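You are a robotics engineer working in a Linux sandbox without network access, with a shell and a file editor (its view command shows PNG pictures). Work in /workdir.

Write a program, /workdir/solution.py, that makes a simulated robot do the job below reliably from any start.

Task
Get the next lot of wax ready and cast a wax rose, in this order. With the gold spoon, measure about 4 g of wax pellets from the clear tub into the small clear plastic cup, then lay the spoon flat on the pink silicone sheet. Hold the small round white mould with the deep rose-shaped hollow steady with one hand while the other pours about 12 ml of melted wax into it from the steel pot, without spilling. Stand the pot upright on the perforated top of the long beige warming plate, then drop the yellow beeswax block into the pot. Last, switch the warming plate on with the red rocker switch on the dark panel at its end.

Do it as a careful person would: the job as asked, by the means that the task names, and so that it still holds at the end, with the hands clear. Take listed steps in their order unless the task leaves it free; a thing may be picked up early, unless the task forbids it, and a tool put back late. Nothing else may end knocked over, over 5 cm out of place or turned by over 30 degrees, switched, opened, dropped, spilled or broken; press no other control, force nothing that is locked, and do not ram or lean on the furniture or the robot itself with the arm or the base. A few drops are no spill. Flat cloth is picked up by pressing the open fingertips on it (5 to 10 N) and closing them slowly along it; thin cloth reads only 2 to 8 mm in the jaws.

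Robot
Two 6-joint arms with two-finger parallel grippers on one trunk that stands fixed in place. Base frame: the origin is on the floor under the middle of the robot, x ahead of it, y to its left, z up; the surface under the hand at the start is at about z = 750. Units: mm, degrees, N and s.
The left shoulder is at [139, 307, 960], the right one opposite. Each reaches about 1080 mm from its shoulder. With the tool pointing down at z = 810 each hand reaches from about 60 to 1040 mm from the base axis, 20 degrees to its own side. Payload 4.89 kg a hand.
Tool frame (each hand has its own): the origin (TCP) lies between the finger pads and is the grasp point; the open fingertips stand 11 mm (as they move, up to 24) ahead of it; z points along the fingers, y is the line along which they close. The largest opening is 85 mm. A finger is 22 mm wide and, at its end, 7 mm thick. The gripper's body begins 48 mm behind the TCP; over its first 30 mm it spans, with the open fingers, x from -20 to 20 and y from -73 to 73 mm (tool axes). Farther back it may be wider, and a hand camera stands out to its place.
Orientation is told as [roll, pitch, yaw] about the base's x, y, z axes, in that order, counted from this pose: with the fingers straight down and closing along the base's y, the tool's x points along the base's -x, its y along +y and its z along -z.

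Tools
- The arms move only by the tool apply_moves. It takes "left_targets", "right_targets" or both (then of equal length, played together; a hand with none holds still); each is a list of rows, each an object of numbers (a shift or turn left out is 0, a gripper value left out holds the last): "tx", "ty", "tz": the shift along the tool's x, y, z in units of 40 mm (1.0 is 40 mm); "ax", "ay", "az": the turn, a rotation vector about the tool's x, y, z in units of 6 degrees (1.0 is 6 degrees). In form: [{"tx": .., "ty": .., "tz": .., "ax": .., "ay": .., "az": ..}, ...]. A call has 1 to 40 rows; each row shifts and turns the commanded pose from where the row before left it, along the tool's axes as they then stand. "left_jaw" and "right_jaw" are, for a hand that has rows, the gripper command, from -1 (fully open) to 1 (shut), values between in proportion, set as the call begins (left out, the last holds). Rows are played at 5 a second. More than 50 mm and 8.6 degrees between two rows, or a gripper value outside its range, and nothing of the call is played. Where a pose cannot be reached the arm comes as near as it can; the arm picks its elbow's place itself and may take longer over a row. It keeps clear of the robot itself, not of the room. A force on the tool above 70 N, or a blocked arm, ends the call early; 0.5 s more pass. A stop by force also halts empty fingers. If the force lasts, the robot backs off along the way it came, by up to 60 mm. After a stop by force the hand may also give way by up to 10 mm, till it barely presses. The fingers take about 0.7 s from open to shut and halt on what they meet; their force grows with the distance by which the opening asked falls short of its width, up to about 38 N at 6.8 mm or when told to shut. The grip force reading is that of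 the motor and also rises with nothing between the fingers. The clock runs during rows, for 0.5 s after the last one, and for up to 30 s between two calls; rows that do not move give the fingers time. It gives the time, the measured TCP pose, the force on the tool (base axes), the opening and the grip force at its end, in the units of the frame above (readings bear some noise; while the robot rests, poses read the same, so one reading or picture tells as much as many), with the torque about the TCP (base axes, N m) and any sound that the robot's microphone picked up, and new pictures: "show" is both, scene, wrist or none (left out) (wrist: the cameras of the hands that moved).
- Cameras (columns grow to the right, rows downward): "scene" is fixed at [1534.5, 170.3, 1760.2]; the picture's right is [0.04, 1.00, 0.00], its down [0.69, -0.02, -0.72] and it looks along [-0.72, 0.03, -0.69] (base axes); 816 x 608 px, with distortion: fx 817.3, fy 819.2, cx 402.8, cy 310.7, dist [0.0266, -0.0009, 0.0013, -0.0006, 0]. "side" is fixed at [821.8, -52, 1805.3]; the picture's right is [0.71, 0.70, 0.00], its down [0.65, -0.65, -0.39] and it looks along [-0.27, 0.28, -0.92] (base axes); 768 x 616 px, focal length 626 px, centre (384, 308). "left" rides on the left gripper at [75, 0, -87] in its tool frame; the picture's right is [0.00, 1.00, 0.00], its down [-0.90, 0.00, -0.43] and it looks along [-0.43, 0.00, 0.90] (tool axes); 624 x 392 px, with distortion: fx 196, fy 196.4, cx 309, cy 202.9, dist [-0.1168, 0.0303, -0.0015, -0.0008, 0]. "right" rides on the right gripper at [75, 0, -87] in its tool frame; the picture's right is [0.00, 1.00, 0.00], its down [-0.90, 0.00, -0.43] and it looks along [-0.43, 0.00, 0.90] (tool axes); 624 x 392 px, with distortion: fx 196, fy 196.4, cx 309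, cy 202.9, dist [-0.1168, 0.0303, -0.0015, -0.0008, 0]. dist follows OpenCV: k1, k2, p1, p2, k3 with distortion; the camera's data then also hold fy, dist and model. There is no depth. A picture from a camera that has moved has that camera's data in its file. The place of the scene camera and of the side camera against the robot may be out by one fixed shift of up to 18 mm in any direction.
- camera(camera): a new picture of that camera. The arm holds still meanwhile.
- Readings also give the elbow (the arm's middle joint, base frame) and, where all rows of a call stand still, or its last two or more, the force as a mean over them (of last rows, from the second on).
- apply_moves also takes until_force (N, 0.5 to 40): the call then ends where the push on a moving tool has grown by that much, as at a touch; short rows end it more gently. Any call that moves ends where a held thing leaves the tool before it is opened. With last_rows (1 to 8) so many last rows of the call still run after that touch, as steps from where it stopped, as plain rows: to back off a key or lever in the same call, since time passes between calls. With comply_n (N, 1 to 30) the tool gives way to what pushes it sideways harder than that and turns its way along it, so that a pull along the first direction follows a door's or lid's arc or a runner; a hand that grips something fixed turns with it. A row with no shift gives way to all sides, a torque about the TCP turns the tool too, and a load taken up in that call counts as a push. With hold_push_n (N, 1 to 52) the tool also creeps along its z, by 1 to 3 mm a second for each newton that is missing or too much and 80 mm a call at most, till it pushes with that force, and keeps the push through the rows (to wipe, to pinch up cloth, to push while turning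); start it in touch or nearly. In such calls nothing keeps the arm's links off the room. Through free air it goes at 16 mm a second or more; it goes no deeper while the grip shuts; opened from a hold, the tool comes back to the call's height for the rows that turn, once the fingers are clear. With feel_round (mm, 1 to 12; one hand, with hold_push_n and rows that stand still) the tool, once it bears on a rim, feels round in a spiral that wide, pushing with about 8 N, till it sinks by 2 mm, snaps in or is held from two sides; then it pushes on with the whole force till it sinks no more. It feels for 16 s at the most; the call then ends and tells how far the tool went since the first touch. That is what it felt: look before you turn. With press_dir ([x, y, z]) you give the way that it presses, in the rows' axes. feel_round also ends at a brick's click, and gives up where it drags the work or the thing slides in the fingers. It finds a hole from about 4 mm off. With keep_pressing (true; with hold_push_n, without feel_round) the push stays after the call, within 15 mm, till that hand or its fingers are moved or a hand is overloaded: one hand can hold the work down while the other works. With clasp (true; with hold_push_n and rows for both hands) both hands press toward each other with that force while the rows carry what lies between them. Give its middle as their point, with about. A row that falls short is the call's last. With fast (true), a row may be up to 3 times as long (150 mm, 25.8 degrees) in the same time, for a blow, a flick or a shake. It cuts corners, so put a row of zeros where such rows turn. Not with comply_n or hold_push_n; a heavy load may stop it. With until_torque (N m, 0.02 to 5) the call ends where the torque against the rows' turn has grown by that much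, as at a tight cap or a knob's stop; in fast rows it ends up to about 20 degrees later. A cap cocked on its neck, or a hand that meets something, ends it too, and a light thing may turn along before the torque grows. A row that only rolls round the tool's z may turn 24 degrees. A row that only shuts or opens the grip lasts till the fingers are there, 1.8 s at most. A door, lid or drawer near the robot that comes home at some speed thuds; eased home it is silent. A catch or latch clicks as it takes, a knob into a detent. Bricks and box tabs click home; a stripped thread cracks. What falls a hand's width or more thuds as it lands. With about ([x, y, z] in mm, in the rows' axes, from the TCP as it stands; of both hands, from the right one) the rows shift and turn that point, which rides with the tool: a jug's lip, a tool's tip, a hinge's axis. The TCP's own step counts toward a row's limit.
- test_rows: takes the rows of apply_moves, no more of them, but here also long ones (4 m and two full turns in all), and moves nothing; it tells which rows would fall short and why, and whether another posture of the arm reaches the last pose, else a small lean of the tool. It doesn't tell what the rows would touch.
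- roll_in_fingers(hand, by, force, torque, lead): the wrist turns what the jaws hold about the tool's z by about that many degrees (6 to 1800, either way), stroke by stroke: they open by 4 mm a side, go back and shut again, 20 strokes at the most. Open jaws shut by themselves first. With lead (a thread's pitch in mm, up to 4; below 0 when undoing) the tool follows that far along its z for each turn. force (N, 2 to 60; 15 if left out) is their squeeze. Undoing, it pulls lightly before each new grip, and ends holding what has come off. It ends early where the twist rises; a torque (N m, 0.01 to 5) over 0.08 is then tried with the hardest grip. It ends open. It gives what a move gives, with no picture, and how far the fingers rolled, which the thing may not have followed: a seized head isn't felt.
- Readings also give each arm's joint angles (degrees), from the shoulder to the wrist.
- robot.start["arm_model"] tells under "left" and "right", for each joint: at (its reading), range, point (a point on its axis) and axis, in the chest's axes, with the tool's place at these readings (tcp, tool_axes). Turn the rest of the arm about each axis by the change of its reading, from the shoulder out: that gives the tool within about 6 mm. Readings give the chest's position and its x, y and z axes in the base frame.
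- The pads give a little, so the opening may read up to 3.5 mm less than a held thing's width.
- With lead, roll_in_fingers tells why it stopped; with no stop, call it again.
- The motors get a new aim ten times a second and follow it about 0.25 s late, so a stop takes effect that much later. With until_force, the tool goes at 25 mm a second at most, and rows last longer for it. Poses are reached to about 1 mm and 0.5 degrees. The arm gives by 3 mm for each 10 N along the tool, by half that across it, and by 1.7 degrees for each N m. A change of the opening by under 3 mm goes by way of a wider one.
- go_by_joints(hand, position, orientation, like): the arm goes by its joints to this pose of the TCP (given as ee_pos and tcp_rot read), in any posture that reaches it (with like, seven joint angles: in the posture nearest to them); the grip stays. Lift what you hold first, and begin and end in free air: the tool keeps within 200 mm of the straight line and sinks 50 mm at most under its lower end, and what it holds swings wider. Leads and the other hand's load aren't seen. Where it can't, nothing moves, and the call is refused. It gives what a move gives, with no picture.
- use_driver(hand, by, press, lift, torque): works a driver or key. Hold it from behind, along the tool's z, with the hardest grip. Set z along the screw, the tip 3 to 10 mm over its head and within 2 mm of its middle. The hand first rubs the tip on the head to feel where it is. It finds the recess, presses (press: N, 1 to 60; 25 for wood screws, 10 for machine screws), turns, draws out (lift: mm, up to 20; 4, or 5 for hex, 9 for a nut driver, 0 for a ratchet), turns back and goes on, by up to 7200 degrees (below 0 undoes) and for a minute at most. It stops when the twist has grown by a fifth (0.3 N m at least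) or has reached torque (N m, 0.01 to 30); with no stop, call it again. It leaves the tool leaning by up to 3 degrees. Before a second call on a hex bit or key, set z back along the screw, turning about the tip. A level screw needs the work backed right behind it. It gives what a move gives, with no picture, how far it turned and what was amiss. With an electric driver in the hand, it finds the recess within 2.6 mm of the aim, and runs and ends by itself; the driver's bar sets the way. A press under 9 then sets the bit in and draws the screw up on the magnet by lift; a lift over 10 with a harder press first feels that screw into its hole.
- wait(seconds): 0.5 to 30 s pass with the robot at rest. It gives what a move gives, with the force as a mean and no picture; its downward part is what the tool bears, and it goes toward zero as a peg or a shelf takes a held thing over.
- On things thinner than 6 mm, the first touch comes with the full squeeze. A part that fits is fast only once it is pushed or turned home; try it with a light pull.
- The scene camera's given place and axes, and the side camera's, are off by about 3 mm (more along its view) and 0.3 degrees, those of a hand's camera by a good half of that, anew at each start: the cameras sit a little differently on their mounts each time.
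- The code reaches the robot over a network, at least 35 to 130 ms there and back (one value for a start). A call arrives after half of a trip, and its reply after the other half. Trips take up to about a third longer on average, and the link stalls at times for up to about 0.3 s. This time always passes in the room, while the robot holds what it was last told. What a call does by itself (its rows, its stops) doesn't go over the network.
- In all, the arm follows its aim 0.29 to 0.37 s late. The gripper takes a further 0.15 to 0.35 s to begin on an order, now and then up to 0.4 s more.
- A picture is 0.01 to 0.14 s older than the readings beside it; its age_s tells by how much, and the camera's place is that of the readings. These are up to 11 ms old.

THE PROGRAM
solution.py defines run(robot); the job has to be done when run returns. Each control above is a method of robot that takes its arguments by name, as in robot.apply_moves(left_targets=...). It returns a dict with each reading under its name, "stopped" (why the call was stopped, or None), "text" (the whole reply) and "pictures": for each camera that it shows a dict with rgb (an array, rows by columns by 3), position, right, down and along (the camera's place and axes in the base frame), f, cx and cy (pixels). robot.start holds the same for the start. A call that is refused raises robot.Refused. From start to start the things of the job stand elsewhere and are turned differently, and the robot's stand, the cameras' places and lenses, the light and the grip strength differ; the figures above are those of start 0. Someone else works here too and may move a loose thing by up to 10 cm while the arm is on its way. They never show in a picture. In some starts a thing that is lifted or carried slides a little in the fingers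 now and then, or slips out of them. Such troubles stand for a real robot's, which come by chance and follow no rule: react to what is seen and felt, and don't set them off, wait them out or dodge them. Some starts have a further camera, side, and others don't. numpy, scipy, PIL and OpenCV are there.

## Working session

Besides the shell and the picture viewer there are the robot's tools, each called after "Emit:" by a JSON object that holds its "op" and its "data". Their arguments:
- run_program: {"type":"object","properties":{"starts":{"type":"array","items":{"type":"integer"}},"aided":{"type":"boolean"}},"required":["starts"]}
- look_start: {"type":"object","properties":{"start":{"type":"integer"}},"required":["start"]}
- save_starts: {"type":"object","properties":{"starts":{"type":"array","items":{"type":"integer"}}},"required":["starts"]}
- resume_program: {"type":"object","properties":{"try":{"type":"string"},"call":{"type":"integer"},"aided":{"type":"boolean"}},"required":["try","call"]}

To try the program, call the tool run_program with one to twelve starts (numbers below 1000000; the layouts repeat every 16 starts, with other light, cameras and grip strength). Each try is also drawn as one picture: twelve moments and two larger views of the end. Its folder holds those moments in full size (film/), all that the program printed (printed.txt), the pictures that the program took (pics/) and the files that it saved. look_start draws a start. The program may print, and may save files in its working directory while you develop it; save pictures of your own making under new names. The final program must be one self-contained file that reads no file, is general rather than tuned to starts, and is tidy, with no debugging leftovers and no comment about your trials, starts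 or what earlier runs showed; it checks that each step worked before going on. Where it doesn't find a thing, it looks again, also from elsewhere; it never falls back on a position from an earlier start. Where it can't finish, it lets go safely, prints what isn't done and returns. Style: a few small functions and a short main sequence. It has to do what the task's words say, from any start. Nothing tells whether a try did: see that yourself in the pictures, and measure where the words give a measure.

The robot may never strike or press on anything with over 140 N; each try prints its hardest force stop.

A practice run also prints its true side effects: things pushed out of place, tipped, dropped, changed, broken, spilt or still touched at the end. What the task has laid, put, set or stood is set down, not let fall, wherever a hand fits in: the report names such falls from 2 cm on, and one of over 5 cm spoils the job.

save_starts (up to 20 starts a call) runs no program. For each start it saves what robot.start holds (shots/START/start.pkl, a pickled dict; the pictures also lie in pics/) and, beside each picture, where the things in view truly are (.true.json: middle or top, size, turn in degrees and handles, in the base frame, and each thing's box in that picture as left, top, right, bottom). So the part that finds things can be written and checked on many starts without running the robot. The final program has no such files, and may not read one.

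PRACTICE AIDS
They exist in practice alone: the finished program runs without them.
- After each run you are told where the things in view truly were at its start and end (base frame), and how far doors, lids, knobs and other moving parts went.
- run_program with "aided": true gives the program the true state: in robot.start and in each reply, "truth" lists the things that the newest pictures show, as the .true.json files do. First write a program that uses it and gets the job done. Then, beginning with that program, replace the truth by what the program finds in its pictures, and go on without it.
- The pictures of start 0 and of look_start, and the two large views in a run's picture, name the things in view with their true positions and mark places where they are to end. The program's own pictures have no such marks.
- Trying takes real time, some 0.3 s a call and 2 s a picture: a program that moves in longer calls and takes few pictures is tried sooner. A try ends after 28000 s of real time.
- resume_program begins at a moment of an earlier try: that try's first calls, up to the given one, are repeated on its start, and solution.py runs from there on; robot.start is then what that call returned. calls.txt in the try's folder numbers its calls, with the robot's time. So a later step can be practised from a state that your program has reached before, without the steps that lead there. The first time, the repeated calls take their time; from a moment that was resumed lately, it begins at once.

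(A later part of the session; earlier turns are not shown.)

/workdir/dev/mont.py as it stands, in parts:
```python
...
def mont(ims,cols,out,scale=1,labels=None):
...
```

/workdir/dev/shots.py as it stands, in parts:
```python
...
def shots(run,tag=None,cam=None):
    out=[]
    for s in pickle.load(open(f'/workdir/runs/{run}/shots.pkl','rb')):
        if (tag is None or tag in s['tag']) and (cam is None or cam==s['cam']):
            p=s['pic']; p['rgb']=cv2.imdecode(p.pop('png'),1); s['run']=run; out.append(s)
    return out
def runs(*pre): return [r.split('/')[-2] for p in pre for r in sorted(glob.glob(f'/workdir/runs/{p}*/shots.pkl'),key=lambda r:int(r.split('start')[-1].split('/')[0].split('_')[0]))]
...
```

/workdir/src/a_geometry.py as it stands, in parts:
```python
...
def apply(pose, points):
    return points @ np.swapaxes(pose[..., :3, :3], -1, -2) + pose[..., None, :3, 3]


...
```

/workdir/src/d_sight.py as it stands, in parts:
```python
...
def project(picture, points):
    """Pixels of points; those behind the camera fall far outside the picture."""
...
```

Emit:
{"op": "run_program", "data": {"starts": [64,72,76,65,77,57,70,74,66,55,79,59], "aided": true}}

```text
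start 64: the program ran to its end; ended at 201 s after 82 calls; force stops 0; side effects: rose mould is still touched; melting pot is still touched; picture: runs/021_start64/film.png
truly, at the start (base frame, mm): gold wax spoon middle [354.0, 311.0, 753.0], turned 86.0 degrees; tub of wax pellets middle [455.0, 546.0, 785.0], turned 37.0 degrees; small weighing cup middle [530.0, 136.0, 773.0], turned -88.0 degrees; pink silicone mould sheet middle [849.0, 475.0, 754.0], turned -89.0 degrees; steel melting pot middle [500.0, -90.0, 788.0], turned -90.0 degrees; white rose mould middle [623.0, -62.0, 768.0], turned 1.0 degrees; warming plate top top [776.0, 248.0, 859.0], turned -90.0 degrees; yellow beeswax block middle [490.0, 302.0, 758.0], turned 68.0 degrees; red warming plate switch middle [837.0, 412.0, 781.0], turned to -10.0 degrees (shut -10.0, open 10.0)
truly, at the end (base frame, mm): gold wax spoon middle [354.0, 311.0, 753.0], turned 86.0 degrees; tub of wax pellets middle [455.0, 546.0, 785.0], turned 37.0 degrees; small weighing cup middle [530.0, 136.0, 773.0], turned -88.0 degrees; pink silicone mould sheet middle [849.0, 475.0, 754.0], turned -89.0 degrees; steel melting pot middle [548.0, -180.0, 838.0], turned -50.0 degrees; white rose mould middle [623.0, -62.0, 768.0], turned 1.0 degrees; warming plate top top [776.0, 248.0, 859.0], turned -90.0 degrees; yellow beeswax block middle [490.0, 302.0, 758.0], turned 68.0 degrees; red warming plate switch middle [837.0, 412.0, 781.0], turned to -10.0 degrees (shut -10.0, open 10.0); warming plate cord middle [699.0, -240.0, 757.0]; fan button middle [804.0, 41.0, 779.0], slid to -0.0 (shut 0.0, open 2.0); blue hand fan middle [825.0, 47.0, 768.0], turned -74.0 degrees; fan rotor middle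 [873.0, 61.0, 768.0], turned to 0.0 degrees (shut 0.0, open 360.0); dial middle [800.0, -390.0, 798.0], turned to 0.0 degrees (shut 0.0, open 355.0); kitchen timer middle [800.0, -390.0, 767.0], turned -90.0 degrees; warming plate middle [788.0, 263.0, 804.0], turned -88.0 degrees
truly, parts that move: red warming plate switch turns from -10 (shut) to 10 (open) degrees: -10 at the start, -10 to -10 on the way, -10 at the end; fan button slides from 0 (shut) to 2 (open) mm: -0 at the start, -0 to -0 on the way, -0 at the end; dial turns from 0 (shut) to 355 (open) degrees: 0 at the start, 0 to 0 on the way, 0 at the end; ring clamp screw turns from 0 (shut) to 360 (open) degrees: 0 at the start, 0 to 0 on the way, 0 at the end; microscope carriage slides from 0 (shut) to 85 (open) mm: 0.1 at the start, 0.1 to 0.1 on the way, 0.1 at the end; sprung tweezer leaf turns from 0 (shut) to 6 (open) degrees: -0 at the start, -0 to -0 on the way, -0 at the end; fan rotor turns from 0 (shut) to 360 (open) degrees: 0 at the start, 0 to 0 on the way, 0 at the end; wick case lid turns from 0 (shut) to 125 (open) degrees: -0 at the start, -0 to -0 on the way, -0 at the end

start 72: the program ran to its end; ended at 266 s after 103 calls; force stops 0; side effects: rose mould is still touched; melting pot is still touched; picture: runs/021_start72/film.png
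truly, at the start (base frame, mm): gold wax spoon middle [456.0, 447.0, 753.0], turned 164.0 degrees; tub of wax pellets middle [668.0, 461.0, 785.0], turned -10.0 degrees; small weighing cup middle [500.0, 334.0, 773.0], turned -112.0 degrees; pink silicone mould sheet middle [900.0, 475.0, 754.0], turned -89.0 degrees; steel melting pot middle [550.0, -90.0, 788.0], turned -90.0 degrees; white rose mould middle [582.0, -318.0, 768.0], turned 9.0 degrees; warming plate top top [827.0, 247.0, 859.0], turned -90.0 degrees; yellow beeswax block middle [602.0, 217.0, 758.0], turned -84.0 degrees; red warming plate switch middle [887.0, 412.0, 781.0], turned to -10.0 degrees (shut -10.0, open 10.0); warming plate cord middle [749.0, -240.0, 757.0]; fan button middle [854.0, 41.0, 779.0], slid to -0.0 (shut 0.0, open 2.0); warming plate minus key middle [777.0, 407.0, 781.0], slid to -0.0 (shut 0.0, open 2.0); blue hand fan middle [875.0, 47.0, 768.0], turned -74.0 degrees; warming plate plus key middle [802.0, 408.0, 781.0], slid to -0.0 (shut 0.0, open 2.0)
truly, at the end (base frame, mm): gold wax spoon middle [456.0, 447.0, 753.0], turned 164.0 degrees; tub of wax pellets middle [668.0, 461.0, 785.0], turned -10.0 degrees; small weighing cup middle [500.0, 334.0, 773.0], turned -112.0 degrees; pink silicone mould sheet middle [900.0, 475.0, 754.0], turned -89.0 degrees; steel melting pot middle [470.0, -398.0, 837.0], turned -72.0 degrees; white rose mould middle [581.0, -318.0, 768.0], turned 8.0 degrees; warming plate top top [827.0, 247.0, 859.0], turned -90.0 degrees; yellow beeswax block middle [602.0, 217.0, 758.0], turned -84.0 degrees; red warming plate switch middle [887.0, 412.0, 781.0], turned to -10.0 degrees (shut -10.0, open 10.0); warming plate cord middle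 [749.0, -240.0, 757.0]; kitchen timer middle [850.0, -390.0, 767.0], turned -90.0 degrees; dial middle [850.0, -390.0, 798.0], turned to 0.0 degrees (shut 0.0, open 355.0); warming plate plug middle [823.0, -558.0, 807.0], turned -90.0 degrees; cream wick case middle [1015.0, -207.0, 765.0], turned -103.0 degrees; fan button middle [854.0, 41.0, 779.0], slid to -0.0 (shut 0.0, open 2.0); wick case lid middle [1018.0, -206.0, 785.0], turned to -0.0 degrees (shut 0.0, open 125.0)
truly, parts that move: red warming plate switch turns from -10 (shut) to 10 (open) degrees: -10 at the start, -10 to -10 on the way, -10 at the end; fan button slides from 0 (shut) to 2 (open) mm: -0 at the start, -0 to -0 on the way, -0 at the end; warming plate minus key slides from 0 (shut) to 2 (open) mm: -0 at the start, -0 to -0 on the way, -0 at the end; warming plate plus key slides from 0 (shut) to 2 (open) mm: -0 at the start, -0 to -0 on the way, -0 at the end; dial turns from 0 (shut) to 355 (open) degrees: 0 at the start, 0 to 0 on the way, 0 at the end; ring clamp screw turns from 0 (shut) to 360 (open) degrees: 0 at the start, 0 to 0 on the way, 0 at the end; microscope carriage slides from 0 (shut) to 85 (open) mm: 0.1 at the start, 0.1 to 0.1 on the way, 0.1 at the end; fan rotor turns from 0 (shut) to 360 (open) degrees: 0 at the start, 0 to 0 on the way, 0 at the end

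start 76: the program ran to its end; ended at 256 s after 103 calls; force stops 0; side effects: rose mould is still touched; melting pot is still touched; picture: runs/021_start76/film.png
truly, at the start (base frame, mm): gold wax spoon middle [444.0, 347.0, 753.0], turned -67.0 degrees; tub of wax pellets middle [524.0, 500.0, 785.0], turned 176.0 degrees; small weighing cup middle [607.0, 274.0, 773.0], turned 130.0 degrees; pink silicone mould sheet middle [850.0, 475.0, 754.0], turned -89.0 degrees; steel melting pot middle [495.0, -47.0, 788.0], turned -21.0 degrees; white rose mould middle [474.0, -329.0, 768.0], turned -98.0 degrees; warming plate top top [777.0, 247.0, 859.0], turned -90.0 degrees; yellow beeswax block middle [356.0, 132.0, 758.0], turned 26.0 degrees; white wax petal middle [741.0, 621.0, 771.0], turned -73.0 degrees; warming plate middle [788.0, 263.0, 804.0], turned -88.0 degrees
truly, at the end (base frame, mm): gold wax spoon middle [444.0, 347.0, 753.0], turned -67.0 degrees; tub of wax pellets middle [524.0, 500.0, 785.0], turned 176.0 degrees; small weighing cup middle [607.0, 274.0, 773.0], turned 130.0 degrees; pink silicone mould sheet middle [850.0, 475.0, 754.0], turned -89.0 degrees; steel melting pot middle [365.0, -410.0, 835.0], turned -71.0 degrees; white rose mould middle [474.0, -330.0, 768.0], turned -98.0 degrees; warming plate top top [777.0, 247.0, 859.0], turned -90.0 degrees; yellow beeswax block middle [356.0, 132.0, 758.0], turned 26.0 degrees; warming plate cord middle [699.0, -240.0, 757.0]; kitchen timer middle [800.0, -390.0, 767.0], turned -90.0 degrees; dial middle [800.0, -390.0, 798.0], turned to 0.0 degrees (shut 0.0, open 355.0); warming plate plug middle [773.0, -558.0, 807.0], turned -90.0 degrees
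truly, parts that move: fan button slides from 0 (shut) to 2 (open) mm: -0 at the start, -0 to -0 on the way, -0 at the end; dial turns from 0 (shut) to 355 (open) degrees: 0 at the start, 0 to 0 on the way, 0 at the end; ring clamp screw turns from 0 (shut) to 360 (open) degrees: 0 at the start, 0 to 0 on the way, 0 at the end; microscope carriage slides from 0 (shut) to 85 (open) mm: 0.1 at the start, 0.1 to 0.1 on the way, 0.1 at the end; sprung tweezer leaf turns from 0 (shut) to 6 (open) degrees: -0 at the start, -0 to -0 on the way, -0 at the end; fan rotor turns from 0 (shut) to 360 (open) degrees: 0 at the start, 0 to 0 on the way, 0 at the end; wick case lid turns from 0 (shut) to 125 (open) degrees: -0 at the start, -0 to -0 on the way, -0 at the end

start 65: the program ran to its end; ended at 241 s after 89 calls; force stops 0; side effects: rose mould is still touched; melting pot is still touched; picture: runs/021_start65/film.png
truly, at the start (base frame, mm): gold wax spoon middle [407.0, 460.0, 753.0], turned 149.0 degrees; tub of wax pellets middle [585.0, 543.0, 785.0], turned 124.0 degrees; small weighing cup middle [380.0, 225.0, 773.0], turned 115.0 degrees; pink silicone mould sheet middle [850.0, 475.0, 754.0], turned -89.0 degrees; steel melting pot middle [470.0, -83.0, 788.0], turned -90.0 degrees; white rose mould middle [627.0, -298.0, 768.0], turned -108.0 degrees; warming plate top top [777.0, 247.0, 859.0], turned -90.0 degrees; yellow beeswax block middle [489.0, 193.0, 758.0], turned 85.0 degrees; fan button middle [804.0, 41.0, 779.0], slid to -0.0 (shut 0.0, open 2.0); warming plate cord middle [699.0, -240.0, 757.0]; blue hand fan middle [825.0, 47.0, 768.0], turned -74.0 degrees; fan rotor middle [873.0, 61.0, 768.0], turned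 to 0.0 degrees (shut 0.0, open 360.0)
truly, at the end (base frame, mm): gold wax spoon middle [407.0, 460.0, 753.0], turned 149.0 degrees; tub of wax pellets middle [585.0, 543.0, 785.0], turned 124.0 degrees; small weighing cup middle [380.0, 225.0, 773.0], turned 115.0 degrees; pink silicone mould sheet middle [850.0, 475.0, 754.0], turned -89.0 degrees; steel melting pot middle [633.0, -435.0, 838.0], turned -158.0 degrees; white rose mould middle [627.0, -298.0, 768.0], turned -108.0 degrees; warming plate top top [777.0, 247.0, 859.0], turned -90.0 degrees; yellow beeswax block middle [489.0, 193.0, 758.0], turned 85.0 degrees; warming plate cord middle [699.0, -240.0, 757.0]; kitchen timer middle [800.0, -390.0, 767.0], turned -90.0 degrees; dial middle [800.0, -390.0, 798.0], turned to 0.0 degrees (shut 0.0, open 355.0); warming plate plug middle [773.0, -558.0, 807.0], turned -90.0 degrees; top drawer unit drawer middle [608.0, -380.0, 554.0], slid to 0.0 (shut 0.0, open 535.0); cream wick case middle [965.0, -207.0, 765.0], turned -103.0 degrees; wick case lid middle [968.0, -206.0, 785.0], turned to -0.0 degrees (shut 0.0, open 125.0); fan button middle [804.0, 41.0, 779.0], slid to -0.0 (shut 0.0, open 2.0)
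truly, parts that move: fan button slides from 0 (shut) to 2 (open) mm: -0 at the start, -0 to -0 on the way, -0 at the end; fan rotor turns from 0 (shut) to 360 (open) degrees: 0 at the start, 0 to 0 on the way, 0 at the end; dial turns from 0 (shut) to 355 (open) degrees: 0 at the start, 0 to 0 on the way, 0 at the end; ring clamp screw turns from 0 (shut) to 360 (open) degrees: 0 at the start, 0 to 0 on the way, 0 at the end; microscope carriage slides from 0 (shut) to 85 (open) mm: 0.1 at the start, 0.1 to 0.1 on the way, 0.1 at the end; sprung tweezer leaf turns from 0 (shut) to 6 (open) degrees: -0 at the start, -0 to -0 on the way, -0 at the end; top drawer unit drawer slides from 0 (shut) to 535 (open) mm: 0 at the start, 0 to 0 on the way, 0 at the end; wick case lid turns from 0 (shut) to 125 (open) degrees: -0 at the start, -0 to -0 on the way, -0 at the end

start 77: the program ran to its end; ended at 230 s after 89 calls; force stops 0; side effects: rose mould is still touched; melting pot is still touched; picture: runs/021_start77/film.png
truly, at the start (base frame, mm): gold wax spoon middle [447.0, 321.0, 753.0], turned 54.0 degrees; tub of wax pellets middle [525.0, 483.0, 785.0], turned -178.0 degrees; small weighing cup middle [576.0, 141.0, 773.0], turned 76.0 degrees; pink silicone mould sheet middle [849.0, 475.0, 754.0], turned -89.0 degrees; steel melting pot middle [505.0, -79.0, 788.0], turned -19.0 degrees; white rose mould middle [514.0, -343.0, 768.0], turned -66.0 degrees; warming plate top top [776.0, 248.0, 859.0], turned -90.0 degrees; yellow beeswax block middle [459.0, 193.0, 758.0], turned 98.0 degrees; red warming plate switch middle [837.0, 412.0, 781.0], turned to -10.0 degrees (shut -10.0, open 10.0); warming plate minus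 key middle [727.0, 407.0, 781.0], slid to -0.0 (shut 0.0, open 2.0); warming plate cord middle [699.0, -240.0, 757.0]; warming plate plus key middle [752.0, 408.0, 781.0], slid to -0.0 (shut 0.0, open 2.0)
truly, at the end (base frame, mm): gold wax spoon middle [447.0, 321.0, 753.0], turned 54.0 degrees; tub of wax pellets middle [525.0, 483.0, 785.0], turned -178.0 degrees; small weighing cup middle [576.0, 141.0, 773.0], turned 76.0 degrees; pink silicone mould sheet middle [849.0, 475.0, 754.0], turned -89.0 degrees; steel melting pot middle [380.0, -381.0, 837.0], turned -91.0 degrees; white rose mould middle [514.0, -343.0, 768.0], turned -66.0 degrees; warming plate top top [776.0, 248.0, 859.0], turned -90.0 degrees; yellow beeswax block middle [459.0, 193.0, 758.0], turned 98.0 degrees; red warming plate switch middle [837.0, 412.0, 781.0], turned to -10.0 degrees (shut -10.0, open 10.0); warming plate cord middle [699.0, -240.0, 757.0]; kitchen timer middle [800.0, -390.0, 767.0], turned -90.0 degrees; dial middle [800.0, -390.0, 798.0], turned to 0.0 degrees (shut 0.0, open 355.0); warming plate plug middle [774.0, -558.0, 807.0], turned -90.0 degrees
truly, parts that move: red warming plate switch turns from -10 (shut) to 10 (open) degrees: -10 at the start, -10 to -10 on the way, -10 at the end; warming plate minus key slides from 0 (shut) to 2 (open) mm: -0 at the start, -0 to -0 on the way, -0 at the end; warming plate plus key slides from 0 (shut) to 2 (open) mm: -0 at the start, -0 to -0 on the way, -0 at the end; fan button slides from 0 (shut) to 2 (open) mm: -0 at the start, -0 to -0 on the way, -0 at the end; dial turns from 0 (shut) to 355 (open) degrees: 0 at the start, 0 to 0 on the way, 0 at the end; ring clamp screw turns from 0 (shut) to 360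 (open) degrees: 0 at the start, 0 to 0 on the way, 0 at the end; microscope carriage slides from 0 (shut) to 85 (open) mm: 0.1 at the start, 0.1 to 0.1 on the way, 0.1 at the end; fan rotor turns from 0 (shut) to 360 (open) degrees: 0 at the start, 0 to 0 on the way, 0 at the end

start 57: the program ran to its end; ended at 285 s after 115 calls; force stops 0; side effects: rose mould is still touched; melting pot is still touched; picture: runs/021_start57/film.png
truly, at the start (base frame, mm): gold wax spoon middle [657.0, 249.0, 753.0], turned -50.0 degrees; tub of wax pellets middle [634.0, 517.0, 785.0], turned -137.0 degrees; small weighing cup middle [652.0, 121.0, 773.0], turned -27.0 degrees; pink silicone mould sheet middle [900.0, 475.0, 754.0], turned -89.0 degrees; steel melting pot middle [601.0, -236.0, 788.0], turned 111.0 degrees; white rose mould middle [407.0, -284.0, 768.0], turned -177.0 degrees; warming plate top top [827.0, 247.0, 859.0], turned -90.0 degrees; yellow beeswax block middle [438.0, 245.0, 758.0], turned -101.0 degrees; warming plate cord middle [749.0, -240.0, 757.0]
truly, at the end (base frame, mm): gold wax spoon middle [657.0, 249.0, 753.0], turned -50.0 degrees; tub of wax pellets middle [634.0, 517.0, 785.0], turned -137.0 degrees; small weighing cup middle [652.0, 121.0, 773.0], turned -27.0 degrees; pink silicone mould sheet middle [900.0, 475.0, 754.0], turned -89.0 degrees; steel melting pot middle [518.0, -201.0, 834.0], turned 109.0 degrees; white rose mould middle [408.0, -284.0, 768.0], turned -177.0 degrees; warming plate top top [827.0, 247.0, 859.0], turned -90.0 degrees; yellow beeswax block middle [438.0, 245.0, 758.0], turned -101.0 degrees; warming plate cord middle [749.0, -240.0, 757.0]; top drawer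 unit drawer middle [658.0, -380.0, 554.0], slid to 0.0 (shut 0.0, open 535.0); fan button middle [854.0, 41.0, 779.0], slid to -0.0 (shut 0.0, open 2.0); dial middle [850.0, -390.0, 798.0], turned to 0.0 degrees (shut 0.0, open 355.0); kitchen timer middle [850.0, -390.0, 767.0], turned -90.0 degrees; blue hand fan middle [875.0, 47.0, 768.0], turned -74.0 degrees
truly, parts that move: dial turns from 0 (shut) to 355 (open) degrees: 0 at the start, 0 to 0 on the way, 0 at the end; ring clamp screw turns from 0 (shut) to 360 (open) degrees: 0 at the start, 0 to 0 on the way, 0 at the end; microscope carriage slides from 0 (shut) to 85 (open) mm: 0.1 at the start, 0.1 to 0.1 on the way, 0.1 at the end; sprung tweezer leaf turns from 0 (shut) to 6 (open) degrees: -0 at the start, -0 to -0 on the way, -0 at the end; fan button slides from 0 (shut) to 2 (open) mm: -0 at the start, -0 to -0 on the way, -0 at the end; fan rotor turns from 0 (shut) to 360 (open) degrees: 0 at the start, 0 to 0 on the way, 0 at the end; wick case lid turns from 0 (shut) to 125 (open) degrees: -0 at the start, -0 to -0 on the way, -0 at the end; top drawer unit drawer slides from 0 (shut) to 535 (open) mm: 0 at the start, 0 to 0 on the way, 0 at the end

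start 70: the program ran to its end; ended at 352 s after 149 calls; force stops 0; side effects: rose mould is still touched; melting pot is still touched; picture: runs/021_start70/film.png
truly, at the start (base frame, mm): gold wax spoon middle [349.0, 208.0, 753.0], turned 91.0 degrees; tub of wax pellets middle [533.0, 591.0, 785.0], turned -13.0 degrees; small weighing cup middle [623.0, 143.0, 773.0], turned -114.0 degrees; pink silicone mould sheet middle [850.0, 525.0, 754.0], turned -89.0 degrees; steel melting pot middle [505.0, -38.0, 788.0], turned -180.0 degrees; white rose mould middle [614.0, -264.0, 768.0], turned -58.0 degrees; warming plate top top [777.0, 297.0, 859.0], turned -90.0 degrees; yellow beeswax block middle [509.0, 221.0, 758.0], turned -104.0 degrees; red warming plate switch middle [837.0, 462.0, 781.0], turned to -10.0 degrees (shut -10.0, open 10.0); fan button middle [804.0, 91.0, 779.0], slid to -0.0 (shut 0.0, open 2.0); warming plate cord middle [699.0, -190.0, 757.0]; blue hand fan middle [825.0, 97.0, 768.0], turned -74.0 degrees; warming plate middle [788.0, 313.0, 804.0], turned -88.0 degrees
truly, at the end (base frame, mm): gold wax spoon middle [349.0, 208.0, 753.0], turned 91.0 degrees; tub of wax pellets middle [533.0, 591.0, 785.0], turned -13.0 degrees; small weighing cup middle [623.0, 143.0, 773.0], turned -114.0 degrees; pink silicone mould sheet middle [850.0, 525.0, 754.0], turned -89.0 degrees; steel melting pot middle [502.0, -343.0, 834.0], turned -71.0 degrees; white rose mould middle [613.0, -264.0, 768.0], turned -59.0 degrees; warming plate top top [777.0, 297.0, 859.0], turned -90.0 degrees; yellow beeswax block middle [509.0, 221.0, 758.0], turned -104.0 degrees; red warming plate switch middle [837.0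, 462.0, 781.0], turned to -10.0 degrees (shut -10.0, open 10.0); warming plate cord middle [699.0, -190.0, 757.0]; kitchen timer middle [800.0, -340.0, 767.0], turned -90.0 degrees; dial middle [800.0, -340.0, 798.0], turned to 0.0 degrees (shut 0.0, open 355.0); warming plate plug middle [773.0, -508.0, 807.0], turned -90.0 degrees; cream wick case middle [965.0, -157.0, 765.0], turned -103.0 degrees; wick case lid middle [968.0, -156.0, 785.0], turned to -0.0 degrees (shut 0.0, open 125.0); fan button middle [804.0, 91.0, 779.0], slid to -0.0 (shut 0.0, open 2.0)
truly, parts that move: red warming plate switch turns from -10 (shut) to 10 (open) degrees: -10 at the start, -10 to -10 on the way, -10 at the end; fan button slides from 0 (shut) to 2 (open) mm: -0 at the start, -0 to -0 on the way, -0 at the end; dial turns from 0 (shut) to 355 (open) degrees: 0 at the start, 0 to 0 on the way, 0 at the end; ring clamp screw turns from 0 (shut) to 360 (open) degrees: 0 at the start, 0 to 0 on the way, 0 at the end; microscope carriage slides from 0 (shut) to 85 (open) mm: 0.1 at the start, 0.1 to 0.1 on the way, 0.1 at the end; sprung tweezer leaf turns from 0 (shut) to 6 (open) degrees: -0 at the start, -0 to -0 on the way, -0 at the end; fan rotor turns from 0 (shut) to 360 (open) degrees: 0 at the start, 0 to 0 on the way, 0 at the end; wick case lid turns from 0 (shut) to 125 (open) degrees: -0 at the start, -0 to -0 on the way, -0 at the end

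start 74: the program ran to its end; ended at 341 s after 148 calls; force stops 0; side effects: rose mould is still touched; melting pot is still touched; picture: runs/021_start74/film.png
truly, at the start (base frame, mm): gold wax spoon middle [490.0, 263.0, 753.0], turned 144.0 degrees; tub of wax pellets middle [467.0, 514.0, 785.0], turned 170.0 degrees; small weighing cup middle [598.0, 424.0, 773.0], turned 154.0 degrees; pink silicone mould sheet middle [800.0, 475.0, 754.0], turned -89.0 degrees; steel melting pot middle [519.0, 25.0, 788.0], turned 94.0 degrees; white rose mould middle [434.0, -336.0, 768.0], turned -44.0 degrees; warming plate top top [727.0, 247.0, 859.0], turned -90.0 degrees; yellow beeswax block middle [326.0, -108.0, 758.0], turned 62.0 degrees; red warming plate switch middle [787.0, 412.0, 781.0], turned to -10.0 degrees (shut -10.0, open 10.0); white wax petal middle [691.0, 621.0, 771.0], turned -73.0 degrees; white petal veiner middle [691.0, 621.0, 760.0], turned -73.0 degrees; warming plate middle [738.0, 263.0, 804.0], turned -88.0 degrees; orange modelling tool middle [767.0, 588.0, 760.0], turned -132.0 degrees; hot plate knob middle [735.0, 688.0, 773.0], turned to 0.0 degrees (shut 0.0, open 240.0); fan button middle [754.0, 41.0, 779.0], slid to -0.0 (shut 0.0, open 2.0)
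truly, at the end (base frame, mm): gold wax spoon middle [490.0, 263.0, 753.0], turned 144.0 degrees; tub of wax pellets middle [467.0, 514.0, 785.0], turned 170.0 degrees; small weighing cup middle [598.0, 424.0, 773.0], turned 154.0 degrees; pink silicone mould sheet middle [800.0, 475.0, 754.0], turned -89.0 degrees; steel melting pot middle [327.0, -413.0, 835.0], turned -71.0 degrees; white rose mould middle [433.0, -336.0, 768.0], turned -44.0 degrees; warming plate top top [727.0, 247.0, 859.0], turned -90.0 degrees; yellow beeswax block middle [326.0, -108.0, 758.0], turned 62.0 degrees; red warming plate switch middle [787.0, 412.0, 781.0], turned to -10.0 degrees (shut -10.0, open 10.0); warming plate cord middle [649.0, -240.0, 757.0]; kitchen timer middle [750.0, -390.0, 767.0], turned -90.0 degrees; dial middle [750.0, -390.0, 798.0], turned to 0.0 degrees (shut 0.0, open 355.0); warming plate plug middle [723.0, -558.0, 807.0], turned -90.0 degrees
truly, parts that move: red warming plate switch turns from -10 (shut) to 10 (open) degrees: -10 at the start, -10 to -10 on the way, -10 at the end; hot plate knob turns from 0 (shut) to 240 (open) degrees: 0 at the start, 0 to 0 on the way, 0 at the end; fan button slides from 0 (shut) to 2 (open) mm: -0 at the start, -0 to -0 on the way, -0 at the end; dial turns from 0 (shut) to 355 (open) degrees: 0 at the start, 0 to 0 on the way, 0 at the end; ring clamp screw turns from 0 (shut) to 360 (open) degrees: 0 at the start, 0 to 0 on the way, 0 at the end; microscope carriage slides from 0 (shut) to 85 (open) mm: 0.1 at the start, 0.1 to 0.1 on the way, 0.1 at the end; sprung tweezer leaf turns from 0 (shut) to 6 (open) degrees: -0 at the start, -0 to -0 on the way, -0 at the end; fan rotor turns from 0 (shut)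 to 360 (open) degrees: 0 at the start, 0 to 0 on the way, 0 at the end

start 66: the program ran to its end; ended at 243 s after 103 calls; force stops 0; side effects: rose mould is still touched; melting pot is still touched; picture: runs/021_start66/film.png
truly, at the start (base frame, mm): gold wax spoon middle [467.0, 523.0, 753.0], turned 16.0 degrees; tub of wax pellets middle [468.0, 388.0, 785.0], turned -161.0 degrees; small weighing cup middle [353.0, 162.0, 773.0], turned 35.0 degrees; pink silicone mould sheet middle [800.0, 475.0, 754.0], turned -89.0 degrees; steel melting pot middle [379.0, -126.0, 788.0], turned 98.0 degrees; white rose mould middle [579.0, -167.0, 768.0], turned -179.0 degrees; warming plate top top [727.0, 247.0, 859.0], turned -90.0 degrees; yellow beeswax block middle [308.0, 317.0, 758.0], turned 10.0 degrees; red warming plate switch middle [787.0, 412.0, 781.0], turned to -10.0 degrees (shut -10.0, open 10.0); warming plate minus key middle [677.0, 407.0, 781.0], slid to -0.0 (shut 0.0, open 2.0); warming plate plus key middle [702.0, 408.0, 781.0], slid to -0.0 (shut 0.0, open 2.0); warming plate middle [738.0, 263.0, 804.0], turned -88.0 degrees; white wax petal middle [691.0, 621.0, 771.0], turned -73.0 degrees; white petal veiner middle [691.0, 621.0, 760.0], turned -73.0 degrees; orange modelling tool middle [767.0, 588.0, 760.0], turned -132.0 degrees; fan button middle [754.0, 41.0, 779.0], slid to -0.0 (shut 0.0, open 2.0)
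truly, at the end (base frame, mm): gold wax spoon middle [467.0, 523.0, 753.0], turned 16.0 degrees; tub of wax pellets middle [468.0, 388.0, 785.0], turned -161.0 degrees; small weighing cup middle [353.0, 162.0, 773.0], turned 35.0 degrees; pink silicone mould sheet middle [800.0, 475.0, 754.0], turned -89.0 degrees; steel melting pot middle [457.0, -99.0, 834.0], turned 80.0 degrees; white rose mould middle [581.0, -166.0, 768.0], turned 180.0 degrees; warming plate top top [727.0, 247.0, 859.0], turned -90.0 degrees; yellow beeswax block middle [308.0, 317.0, 758.0], turned 10.0 degrees; red warming plate switch middle [787.0, 412.0, 781.0], turned to -10.0 degrees (shut -10.0, open 10.0); warming plate cord middle [649.0, -240.0, 757.0]; fan button middle [754.0, 41.0, 779.0], slid to -0.0 (shut 0.0, open 2.0); kitchen timer middle [750.0, -390.0, 767.0], turned -90.0 degrees; dial middle [750.0, -390.0, 798.0], turned to 0.0 degrees (shut 0.0, open 355.0); blue hand fan middle [775.0, 47.0, 768.0], turned -74.0 degrees; fan rotor middle [823.0, 61.0, 768.0], turned to 0.0 degrees (shut 0.0, open 360.0); cream wick case middle [915.0, -207.0, 765.0], turned -103.0 degrees
truly, parts that move: red warming plate switch turns from -10 (shut) to 10 (open) degrees: -10 at the start, -10 to -10 on the way, -10 at the end; warming plate minus key slides from 0 (shut) to 2 (open) mm: -0 at the start, -0 to -0 on the way, -0 at the end; warming plate plus key slides from 0 (shut) to 2 (open) mm: -0 at the start, -0 to -0 on the way, -0 at the end; fan button slides from 0 (shut) to 2 (open) mm: -0 at the start, -0 to -0 on the way, -0 at the end; dial turns from 0 (shut) to 355 (open) degrees: 0 at the start, 0 to 0 on the way, 0 at the end; ring clamp screw turns from 0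 (shut) to 360 (open) degrees: 0 at the start, 0 to 0 on the way, 0 at the end; microscope carriage slides from 0 (shut) to 85 (open) mm: 0.1 at the start, 0.1 to 0.1 on the way, 0.1 at the end; sprung tweezer leaf turns from 0 (shut) to 6 (open) degrees: -0 at the start, -0 to -0 on the way, -0 at the end

start 55: the program ran to its end; ended at 315 s after 105 calls; force stops 0; side effects: rose mould is still touched; melting pot is still touched; picture: runs/021_start55/film.png
truly, at the start (base frame, mm): gold wax spoon middle [498.0, 470.0, 753.0], turned 167.0 degrees; tub of wax pellets middle [587.0, 590.0, 785.0], turned -156.0 degrees; small weighing cup middle [616.0, 173.0, 773.0], turned 26.0 degrees; pink silicone mould sheet middle [850.0, 525.0, 754.0], turned -89.0 degrees; steel melting pot middle [459.0, 41.0, 788.0], turned 178.0 degrees; white rose mould middle [418.0, -266.0, 768.0], turned 138.0 degrees; warming plate top top [777.0, 297.0, 859.0], turned -90.0 degrees; yellow beeswax block middle [354.0, 169.0, 758.0], turned 75.0 degrees; red warming plate switch middle [837.0, 462.0, 781.0], turned to -10.0 degrees (shut -10.0, open 10.0); warming plate minus key middle [727.0, 457.0, 781.0], slid to -0.0 (shut 0.0, open 2.0); warming plate plus key middle [752.0, 458.0, 781.0], slid to -0.0 (shut 0.0, open 2.0)
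truly, at the end (base frame, mm): gold wax spoon middle [498.0, 470.0, 753.0], turned 167.0 degrees; tub of wax pellets middle [587.0, 590.0, 785.0], turned -156.0 degrees; small weighing cup middle [616.0, 173.0, 773.0], turned 26.0 degrees; pink silicone mould sheet middle [850.0, 525.0, 754.0], turned -89.0 degrees; steel melting pot middle [542.0, -205.0, 832.0], turned 99.0 degrees; white rose mould middle [420.0, -266.0, 768.0], turned 137.0 degrees; warming plate top top [777.0, 297.0, 859.0], turned -90.0 degrees; yellow beeswax block middle [354.0, 169.0, 758.0], turned 75.0 degrees; red warming plate switch middle [837.0, 462.0, 781.0], turned to -10.0 degrees (shut -10.0, open 10.0); warming plate cord middle [699.0, -190.0, 757.0]; dial middle [800.0, -340.0, 798.0], turned to 0.0 degrees (shut 0.0, open 355.0); kitchen timer middle [800.0, -340.0, 767.0], turned -90.0 degrees; fan button middle [804.0, 91.0, 779.0], slid to -0.0 (shut 0.0, open 2.0); blue hand fan middle [825.0, 97.0, 768.0], turned -74.0 degrees; warming plate plug middle [773.0, -508.0, 807.0], turned -90.0 degrees; wick case lid middle [968.0, -156.0, 785.0], turned to -0.0 degrees (shut 0.0, open 125.0)
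truly, parts that move: red warming plate switch turns from -10 (shut) to 10 (open) degrees: -10 at the start, -10 to -10 on the way, -10 at the end; warming plate minus key slides from 0 (shut) to 2 (open) mm: -0 at the start, -0 to -0 on the way, -0 at the end; warming plate plus key slides from 0 (shut) to 2 (open) mm: -0 at the start, -0 to -0 on the way, -0 at the end; fan button slides from 0 (shut) to 2 (open) mm: -0 at the start, -0 to -0 on the way, -0 at the end; dial turns from 0 (shut) to 355 (open) degrees: 0 at the start, 0 to 0 on the way, 0 at the end; ring clamp screw turns from 0 (shut) to 360 (open) degrees: 0 at the start, 0 to 0 on the way, 0 at the end; microscope carriage slides from 0 (shut) to 85 (open) mm: 0.1 at the start, 0.1 to 0.1 on the way, 0.1 at the end; sprung tweezer leaf turns from 0 (shut) to 6 (open) degrees: -0 at the start, -0 to -0 on the way, -0 at the end

start 79: the program ran to its end; ended at 236 s after 83 calls; force stops 0; side effects: rose mould is still touched; melting pot is still touched; picture: runs/021_start79/film.png
truly, at the start (base frame, mm): gold wax spoon middle [574.0, 418.0, 753.0], turned -15.0 degrees; tub of wax pellets middle [564.0, 263.0, 785.0], turned 32.0 degrees; small weighing cup middle [565.0, 129.0, 773.0], turned 153.0 degrees; pink silicone mould sheet middle [849.0, 475.0, 754.0], turned -89.0 degrees; steel melting pot middle [450.0, -79.0, 788.0], turned -36.0 degrees; white rose mould middle [521.0, -325.0, 768.0], turned 20.0 degrees; warming plate top top [776.0, 248.0, 859.0], turned -90.0 degrees; yellow beeswax block middle [349.0, 138.0, 758.0], turned 41.0 degrees; red warming plate switch middle [837.0, 412.0, 781.0], turned to -10.0 degrees (shut -10.0, open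 10.0); warming plate minus key middle [727.0, 407.0, 781.0], slid to -0.0 (shut 0.0, open 2.0); warming plate plus key middle [752.0, 408.0, 781.0], slid to -0.0 (shut 0.0, open 2.0); white wax petal middle [741.0, 621.0, 771.0], turned -73.0 degrees; white petal veiner middle [741.0, 621.0, 760.0], turned -73.0 degrees; warming plate middle [788.0, 263.0, 804.0], turned -88.0 degrees; warming plate cord middle [699.0, -240.0, 757.0]; orange modelling tool middle [817.0, 589.0, 760.0], turned -132.0 degrees
truly, at the end (base frame, mm): gold wax spoon middle [574.0, 418.0, 753.0], turned -15.0 degrees; tub of wax pellets middle [564.0, 263.0, 785.0], turned 32.0 degrees; small weighing cup middle [565.0, 129.0, 773.0], turned 153.0 degrees; pink silicone mould sheet middle [849.0, 475.0, 754.0], turned -89.0 degrees; steel melting pot middle [527.0, -467.0, 833.0], turned -160.0 degrees; white rose mould middle [521.0, -325.0, 768.0], turned 20.0 degrees; warming plate top top [776.0, 248.0, 859.0], turned -90.0 degrees; yellow beeswax block middle [349.0, 138.0, 758.0], turned 41.0 degrees; red warming plate switch middle [837.0, 412.0, 781.0], turned to -10.0 degrees (shut -10.0, open 10.0); warming plate cord middle [699.0, -240.0, 757.0]; warming plate plug middle [774.0, -558.0, 807.0], turned -90.0 degrees; kitchen timer middle [800.0, -390.0, 767.0], turned -90.0 degrees; dial middle [800.0, -390.0, 798.0], turned to 0.0 degrees (shut 0.0, open 355.0)
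truly, parts that move: red warming plate switch turns from -10 (shut) to 10 (open) degrees: -10 at the start, -10 to -10 on the way, -10 at the end; warming plate minus key slides from 0 (shut) to 2 (open) mm: -0 at the start, -0 to -0 on the way, -0 at the end; warming plate plus key slides from 0 (shut) to 2 (open) mm: -0 at the start, -0 to -0 on the way, -0 at the end; fan button slides from 0 (shut) to 2 (open) mm: -0 at the start, -0 to -0 on the way, -0 at the end; dial turns from 0 (shut) to 355 (open) degrees: 0 at the start, 0 to 0 on the way, 0 at the end; ring clamp screw turns from 0 (shut) to 360 (open) degrees: 0 at the start, 0 to 0 on the way, 0 at the end; microscope carriage slides from 0 (shut) to 85 (open) mm: 0.1 at the start, 0.1 to 0.1 on the way, 0.1 at the end; fan rotor turns from 0 (shut) to 360 (open) degrees: 0 at the start, 0 to 0 on the way, 0 at the end

start 59: the program ran to its end; ended at 239 s after 86 calls; force stops 0; side effects: rose mould is still touched; melting pot is still touched; picture: runs/021_start59/film.png
truly, at the start (base frame, mm): gold wax spoon middle [498.0, 595.0, 753.0], turned 143.0 degrees; tub of wax pellets middle [580.0, 327.0, 785.0], turned 172.0 degrees; small weighing cup middle [577.0, 156.0, 773.0], turned 168.0 degrees; pink silicone mould sheet middle [850.0, 525.0, 754.0], turned -89.0 degrees; steel melting pot middle [449.0, -9.0, 788.0], turned 163.0 degrees; white rose mould middle [458.0, -205.0, 768.0], turned -73.0 degrees; warming plate top top [777.0, 297.0, 859.0], turned -90.0 degrees; yellow beeswax block middle [496.0, 215.0, 758.0], turned 56.0 degrees
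truly, at the end (base frame, mm): gold wax spoon middle [498.0, 595.0, 753.0], turned 143.0 degrees; tub of wax pellets middle [580.0, 327.0, 785.0], turned 172.0 degrees; small weighing cup middle [577.0, 156.0, 773.0], turned 168.0 degrees; pink silicone mould sheet middle [850.0, 525.0, 754.0], turned -89.0 degrees; steel melting pot middle [340.0, -281.0, 837.0], turned 141.0 degrees; white rose mould middle [458.0, -205.0, 768.0], turned -73.0 degrees; warming plate top top [777.0, 297.0, 859.0], turned -90.0 degrees; yellow beeswax block middle [496.0, 215.0, 758.0], turned 56.0 degrees; warming plate cord middle [699.0, -190.0, 757.0]; kitchen timer middle [800.0, -340.0, 767.0], turned -90.0 degrees; dial middle [800.0, -340.0, 798.0], turned to 0.0 degrees (shut 0.0, open 355.0)
truly, parts that move: fan button slides from 0 (shut) to 2 (open) mm: -0 at the start, -0 to -0 on the way, -0 at the end; dial turns from 0 (shut) to 355 (open) degrees: 0 at the start, 0 to 0 on the way, 0 at the end; ring clamp screw turns from 0 (shut) to 360 (open) degrees: 0 at the start, 0 to 0 on the way, 0 at the end; microscope carriage slides from 0 (shut) to 85 (open) mm: 0.1 at the start, 0.1 to 0.1 on the way, 0.1 at the end; sprung tweezer leaf turns from 0 (shut) to 6 (open) degrees: -0 at the start, -0 to -0 on the way, -0 at the end; fan rotor turns from 0 (shut) to 360 (open) degrees: 0 at the start, 0 to 0 on the way, 0 at the end
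```

```bash
cd /workdir; for s in 64 72 76 65 77 57 55 79 59 70 74 66; do echo -n "$s g$((s%4)): "; awk '/>> wax_cast/{printf " %.1f |",$3} />> pour_once/{printf " [%.1f]",$5} />> pot_in_hand/{x=$4; gsub(/[\[,]/,"",x); printf " (%.1f)",x}' runs/021_start$s/log.txt; echo; done
```

```text
64 g0:  (0.1) 0.0 | (0.4) [51.5] 0.0 | (0.3) [52.1] 2.8 | (0.5) [52.7] 4.5 | (1.3) [53.3] 6.8 | (0.2) [53.9] 8.4 | (0.6) [54.5] 11.3 | (0.0) [55.1] 14.5 | (-0.3) [55.7] 16.8 |
72 g0:  (0.3) 0.0 | (0.4) [51.5] 0.0 | (1.1) [52.1] 0.0 | (0.5) [52.7] 1.9 | (-0.1) [53.3] 3.2 | (0.4) [53.9] 4.8 | (0.2) [54.5] 7.7 | (0.4) [55.1] 10.1 | (1.4) [55.7] 11.0 | (0.7) [56.3] 12.6 | (1.6) [56.9] 14.8 | (1.2) [57.5] 17.4 |
76 g0:  (0.6) 0.0 | (0.4) [51.5] 1.0 | (0.8) [52.1] 2.6 | (0.9) [52.7] 3.7 | (0.2) [53.3] 5.0 | (0.3) [53.9] 6.3 | (0.2) [54.5] 8.4 | (0.4) [55.1] 10.1 | (0.5) [55.7] 11.7 | (0.8) [56.3] 14.2 | (0.8) [56.9] 16.4 | (0.5) [57.5] 19.0 |
65 g1:  (-0.1) 0.0 | (-0.2) [51.5] 0.0 | (-0.4) [52.1] 3.7 | (-0.6) [52.7] 6.1 | (-0.8) [53.3] 7.4 | (-1.1) [53.9] 8.8 | (-1.0) [54.5] 10.7 | (-1.1) [55.1] 13.2 | (-1.4) [55.7] 14.5 | (-1.6) [56.3] 16.8 |
77 g1:  (0.3) 0.0 | (0.7) [51.5] 0.0 | (0.5) [52.1] 2.4 | (0.6) [52.7] 5.0 | (1.0) [53.3] 4.5 | (0.8) [53.9] 5.9 | (0.9) [54.5] 10.7 | (1.2) [55.1] 13.9 | (1.4) [55.7] 16.4 | (1.5) [56.3] 17.7 |
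57 g1:  (0.0) (-0.3) 0.0 | (0.4) [51.5] 1.7 | (0.6) [52.1] 2.0 | (0.8) [52.7] 3.0 | (0.8) [53.3] 5.4 | (0.0) [53.9] 6.8 | (0.4) [54.5] 7.9 | (1.2) [55.1] 10.7 | (1.8) [55.7] 11.3 | (1.6) [56.3] 12.9 | (1.7) [56.9] 14.8 | (2.2) [57.5] 17.1 |
55 g3:  (0.2) 0.0 | (1.0) [51.5] 0.0 | (0.9) [52.1] 0.0 | (1.0) [52.7] 2.2 | (1.3) [53.3] 3.9 | (1.4) [53.9] 5.9 | (1.2) [54.5] 7.7 | (1.1) [55.1] 9.4 | (1.6) [55.7] 12.0 | (4.0) [56.3] 13.9 | (4.3) [56.9] 15.8 | (0.0) [57.5] 17.7 |
79 g3:  (-0.7) 0.0 | (-0.5) [51.5] 2.2 | (-0.4) [52.1] 3.2 | (-0.6) [52.7] 5.2 | (-0.5) [53.3] 7.2 | (-0.5) [53.9] 10.7 | (-0.4) [54.5] 12.9 | (-0.4) [55.1] 16.4 | (-0.5) [55.7] 19.0 |
59 g3:  (0.1) 0.0 | (-0.9) [51.5] 0.0 | (-0.9) [52.1] 2.2 | (-0.9) [52.7] 2.8 | (-0.4) [53.3] 4.5 | (-0.7) [53.9] 9.1 | (-0.8) [54.5] 11.7 | (-0.8) [55.1] 14.8 | (-0.6) [55.7] 17.1 |
70 g2:  (-0.4) 0.0 | (-0.1) (-0.2) (-0.2) [51.5] 0.0 | (-0.2) (-0.6) (-0.1) [51.9] 6.5 | (0.9) (0.3) (0.4) [52.3] 6.5 | (0.9) (0.4) (0.1) [52.7] 6.8 | (0.6) (0.6) (0.5) [53.1] 6.8 | (0.7) (0.2) (0.7) [53.5] 7.0 | (0.9) (0.8) (1.0) [53.9] 7.4 | (1.0) (1.0) (0.6) [54.3] 11.0 | (0.7) (1.3) (1.2) [54.7] 11.3 | (0.8) (0.6) (1.4) [55.1] 11.7 | (1.4) (0.7) (0.8) [55.5] 12.9 |
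74 g2:  (0.1) 0.0 | (0.9) (-0.4) (-0.3) [51.5] 2.8 | (0.5) (0.5) (0.5) [51.9] 3.2 | (0.9) (-0.2) (0.1) [52.3] 9.7 | (0.8) (-0.1) (-0.0) [52.7] 9.4 | (1.0) (0.9) (0.3) [53.1] 10.1 | (1.0) (0.3) (0.9) [53.5] 10.1 | (1.3) (1.1) (1.2) [53.9] 10.4 | (1.4) (1.2) (1.3) [54.3] 10.7 | (1.5) (0.9) (1.0) [54.7] 15.5 | (1.7) (1.4) (1.5) [55.1] 15.8 | (1.4) (1.0) (1.1) [55.5] 16.1 |
66 g2:  (0.2) 0.0 | (0.1) (-0.2) (-0.2) [51.5] 0.0 | (-0.5) (-0.1) (0.1) [51.9] 5.7 | (0.3) (0.2) (0.2) [52.3] 10.4 | (0.3) (0.1) (0.1) [52.7] 10.7 | (0.6) (0.4) (0.4) [53.1] 14.5 | (0.8) (0.4) (0.0) [53.5] 15.2 | (0.2) (0.5) (0.5) [53.9] 19.0 |
```

```bash
cd /workdir; cat /tmp/drops.py; python /tmp/drops.py 021
```

```text
import sys,re; sys.path.insert(0,'/workdir')
from dev.D import *
ims=[];lab=[]
for d in runs(*sys.argv[1:]):
    S=[s for s in shots(d) if 'wax_cast' in s['tag']]
    if len(S)<2: continue
    S=[s for s in S if norm(s['pic']['position']-S[0]['pic']['position'])<1]
    s=S[-1]; p=s['pic']; m=s['things']['mould']; u,v=project(p,apply(m,np.array([[0,0,30.]])))[0].astype(int)
    D=(colours(p,.6)-colours(S[0]['pic'],.6))[max(v-90,0):v+60,u-100:u+100,::-1]; D-=np.median(D[:15].reshape(-1,3),0)
    ims.append(np.clip(128+D*400,0,255).astype(np.uint8)); lab.append(d[1:3]+'_'+d[9:])
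mont(ims,6,'/tmp/v.png',1,lab)
```

View /tmp/v.png

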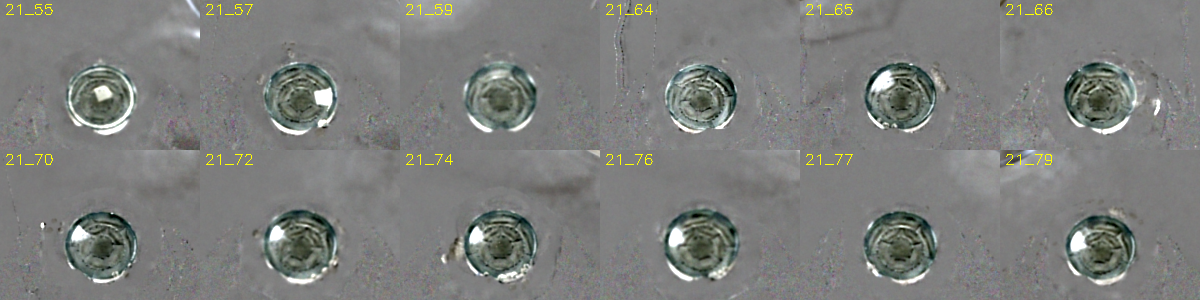

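```bash
cd /workdir; cat > /tmp/st.py <<'E'
import sys,re; sys.path.insert(0,'/workdir')
from dev.D import *
ims=[];lab=[]
for d in runs('021_start70','021_start74','021_start66'):
    S=[s for s in shots(d) if s['tag'].endswith('_pour/look') or s['tag'].endswith('pour_once/look')]
    print(d,len(S), set(s['tag'] for s in shots(d)))
    for s in S[1:7]:
        p=s['pic']; m=s['things']['mould']; u,v=project(p,apply(m,np.array([[0,0,36.]])))[0].astype(int)
        ims.append(bgr(p)[max(v-70,0):v+45,u-58:u+57]); lab.append(d[9:]+' '+str(s['n']))
mont(ims,6,'/tmp/v.png',2,lab)
E
python /tmp/st.py
```

```text
021_start70 11 {'_pour/look', 'wax_cast/look', 'take_pot/pick_up/approach/locate/search/look', 'survey/look', 'hold_mould/locate/search/look', 'take_pot/pot_in_hand/look', '_pour/pot_in_hand/look'}Traceback (most recent call last):
  File "/tmp/st.py", line 9, in <module>
    ims.append(bgr(p)[max(v-70,0):v+45,u-58:u+57]); lab.append(d[9:]+' '+str(s['n']))
               ~~~^^^
  File "/workdir/dev/shots.py", line 10, in bgr
    i=s['pic']['rgb'][:,:,::-1]
      ~^^^^^^^
KeyError: 'pic'
```

View /tmp/v.png

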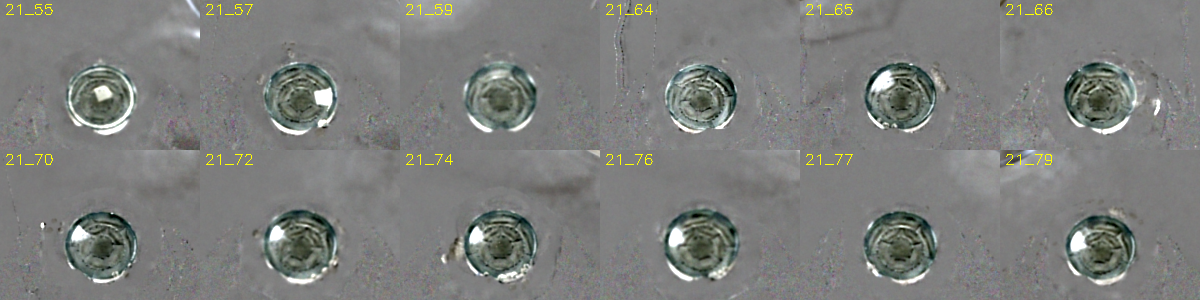

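```bash
cd /workdir; sed -i 's/bgr(p)/bgr(s)/' /tmp/st.py; python /tmp/st.py | cut -c1-20
```

```text
021_start70 11 {'tak
021_start74 11 {'tak
021_start66 7 {'take
```

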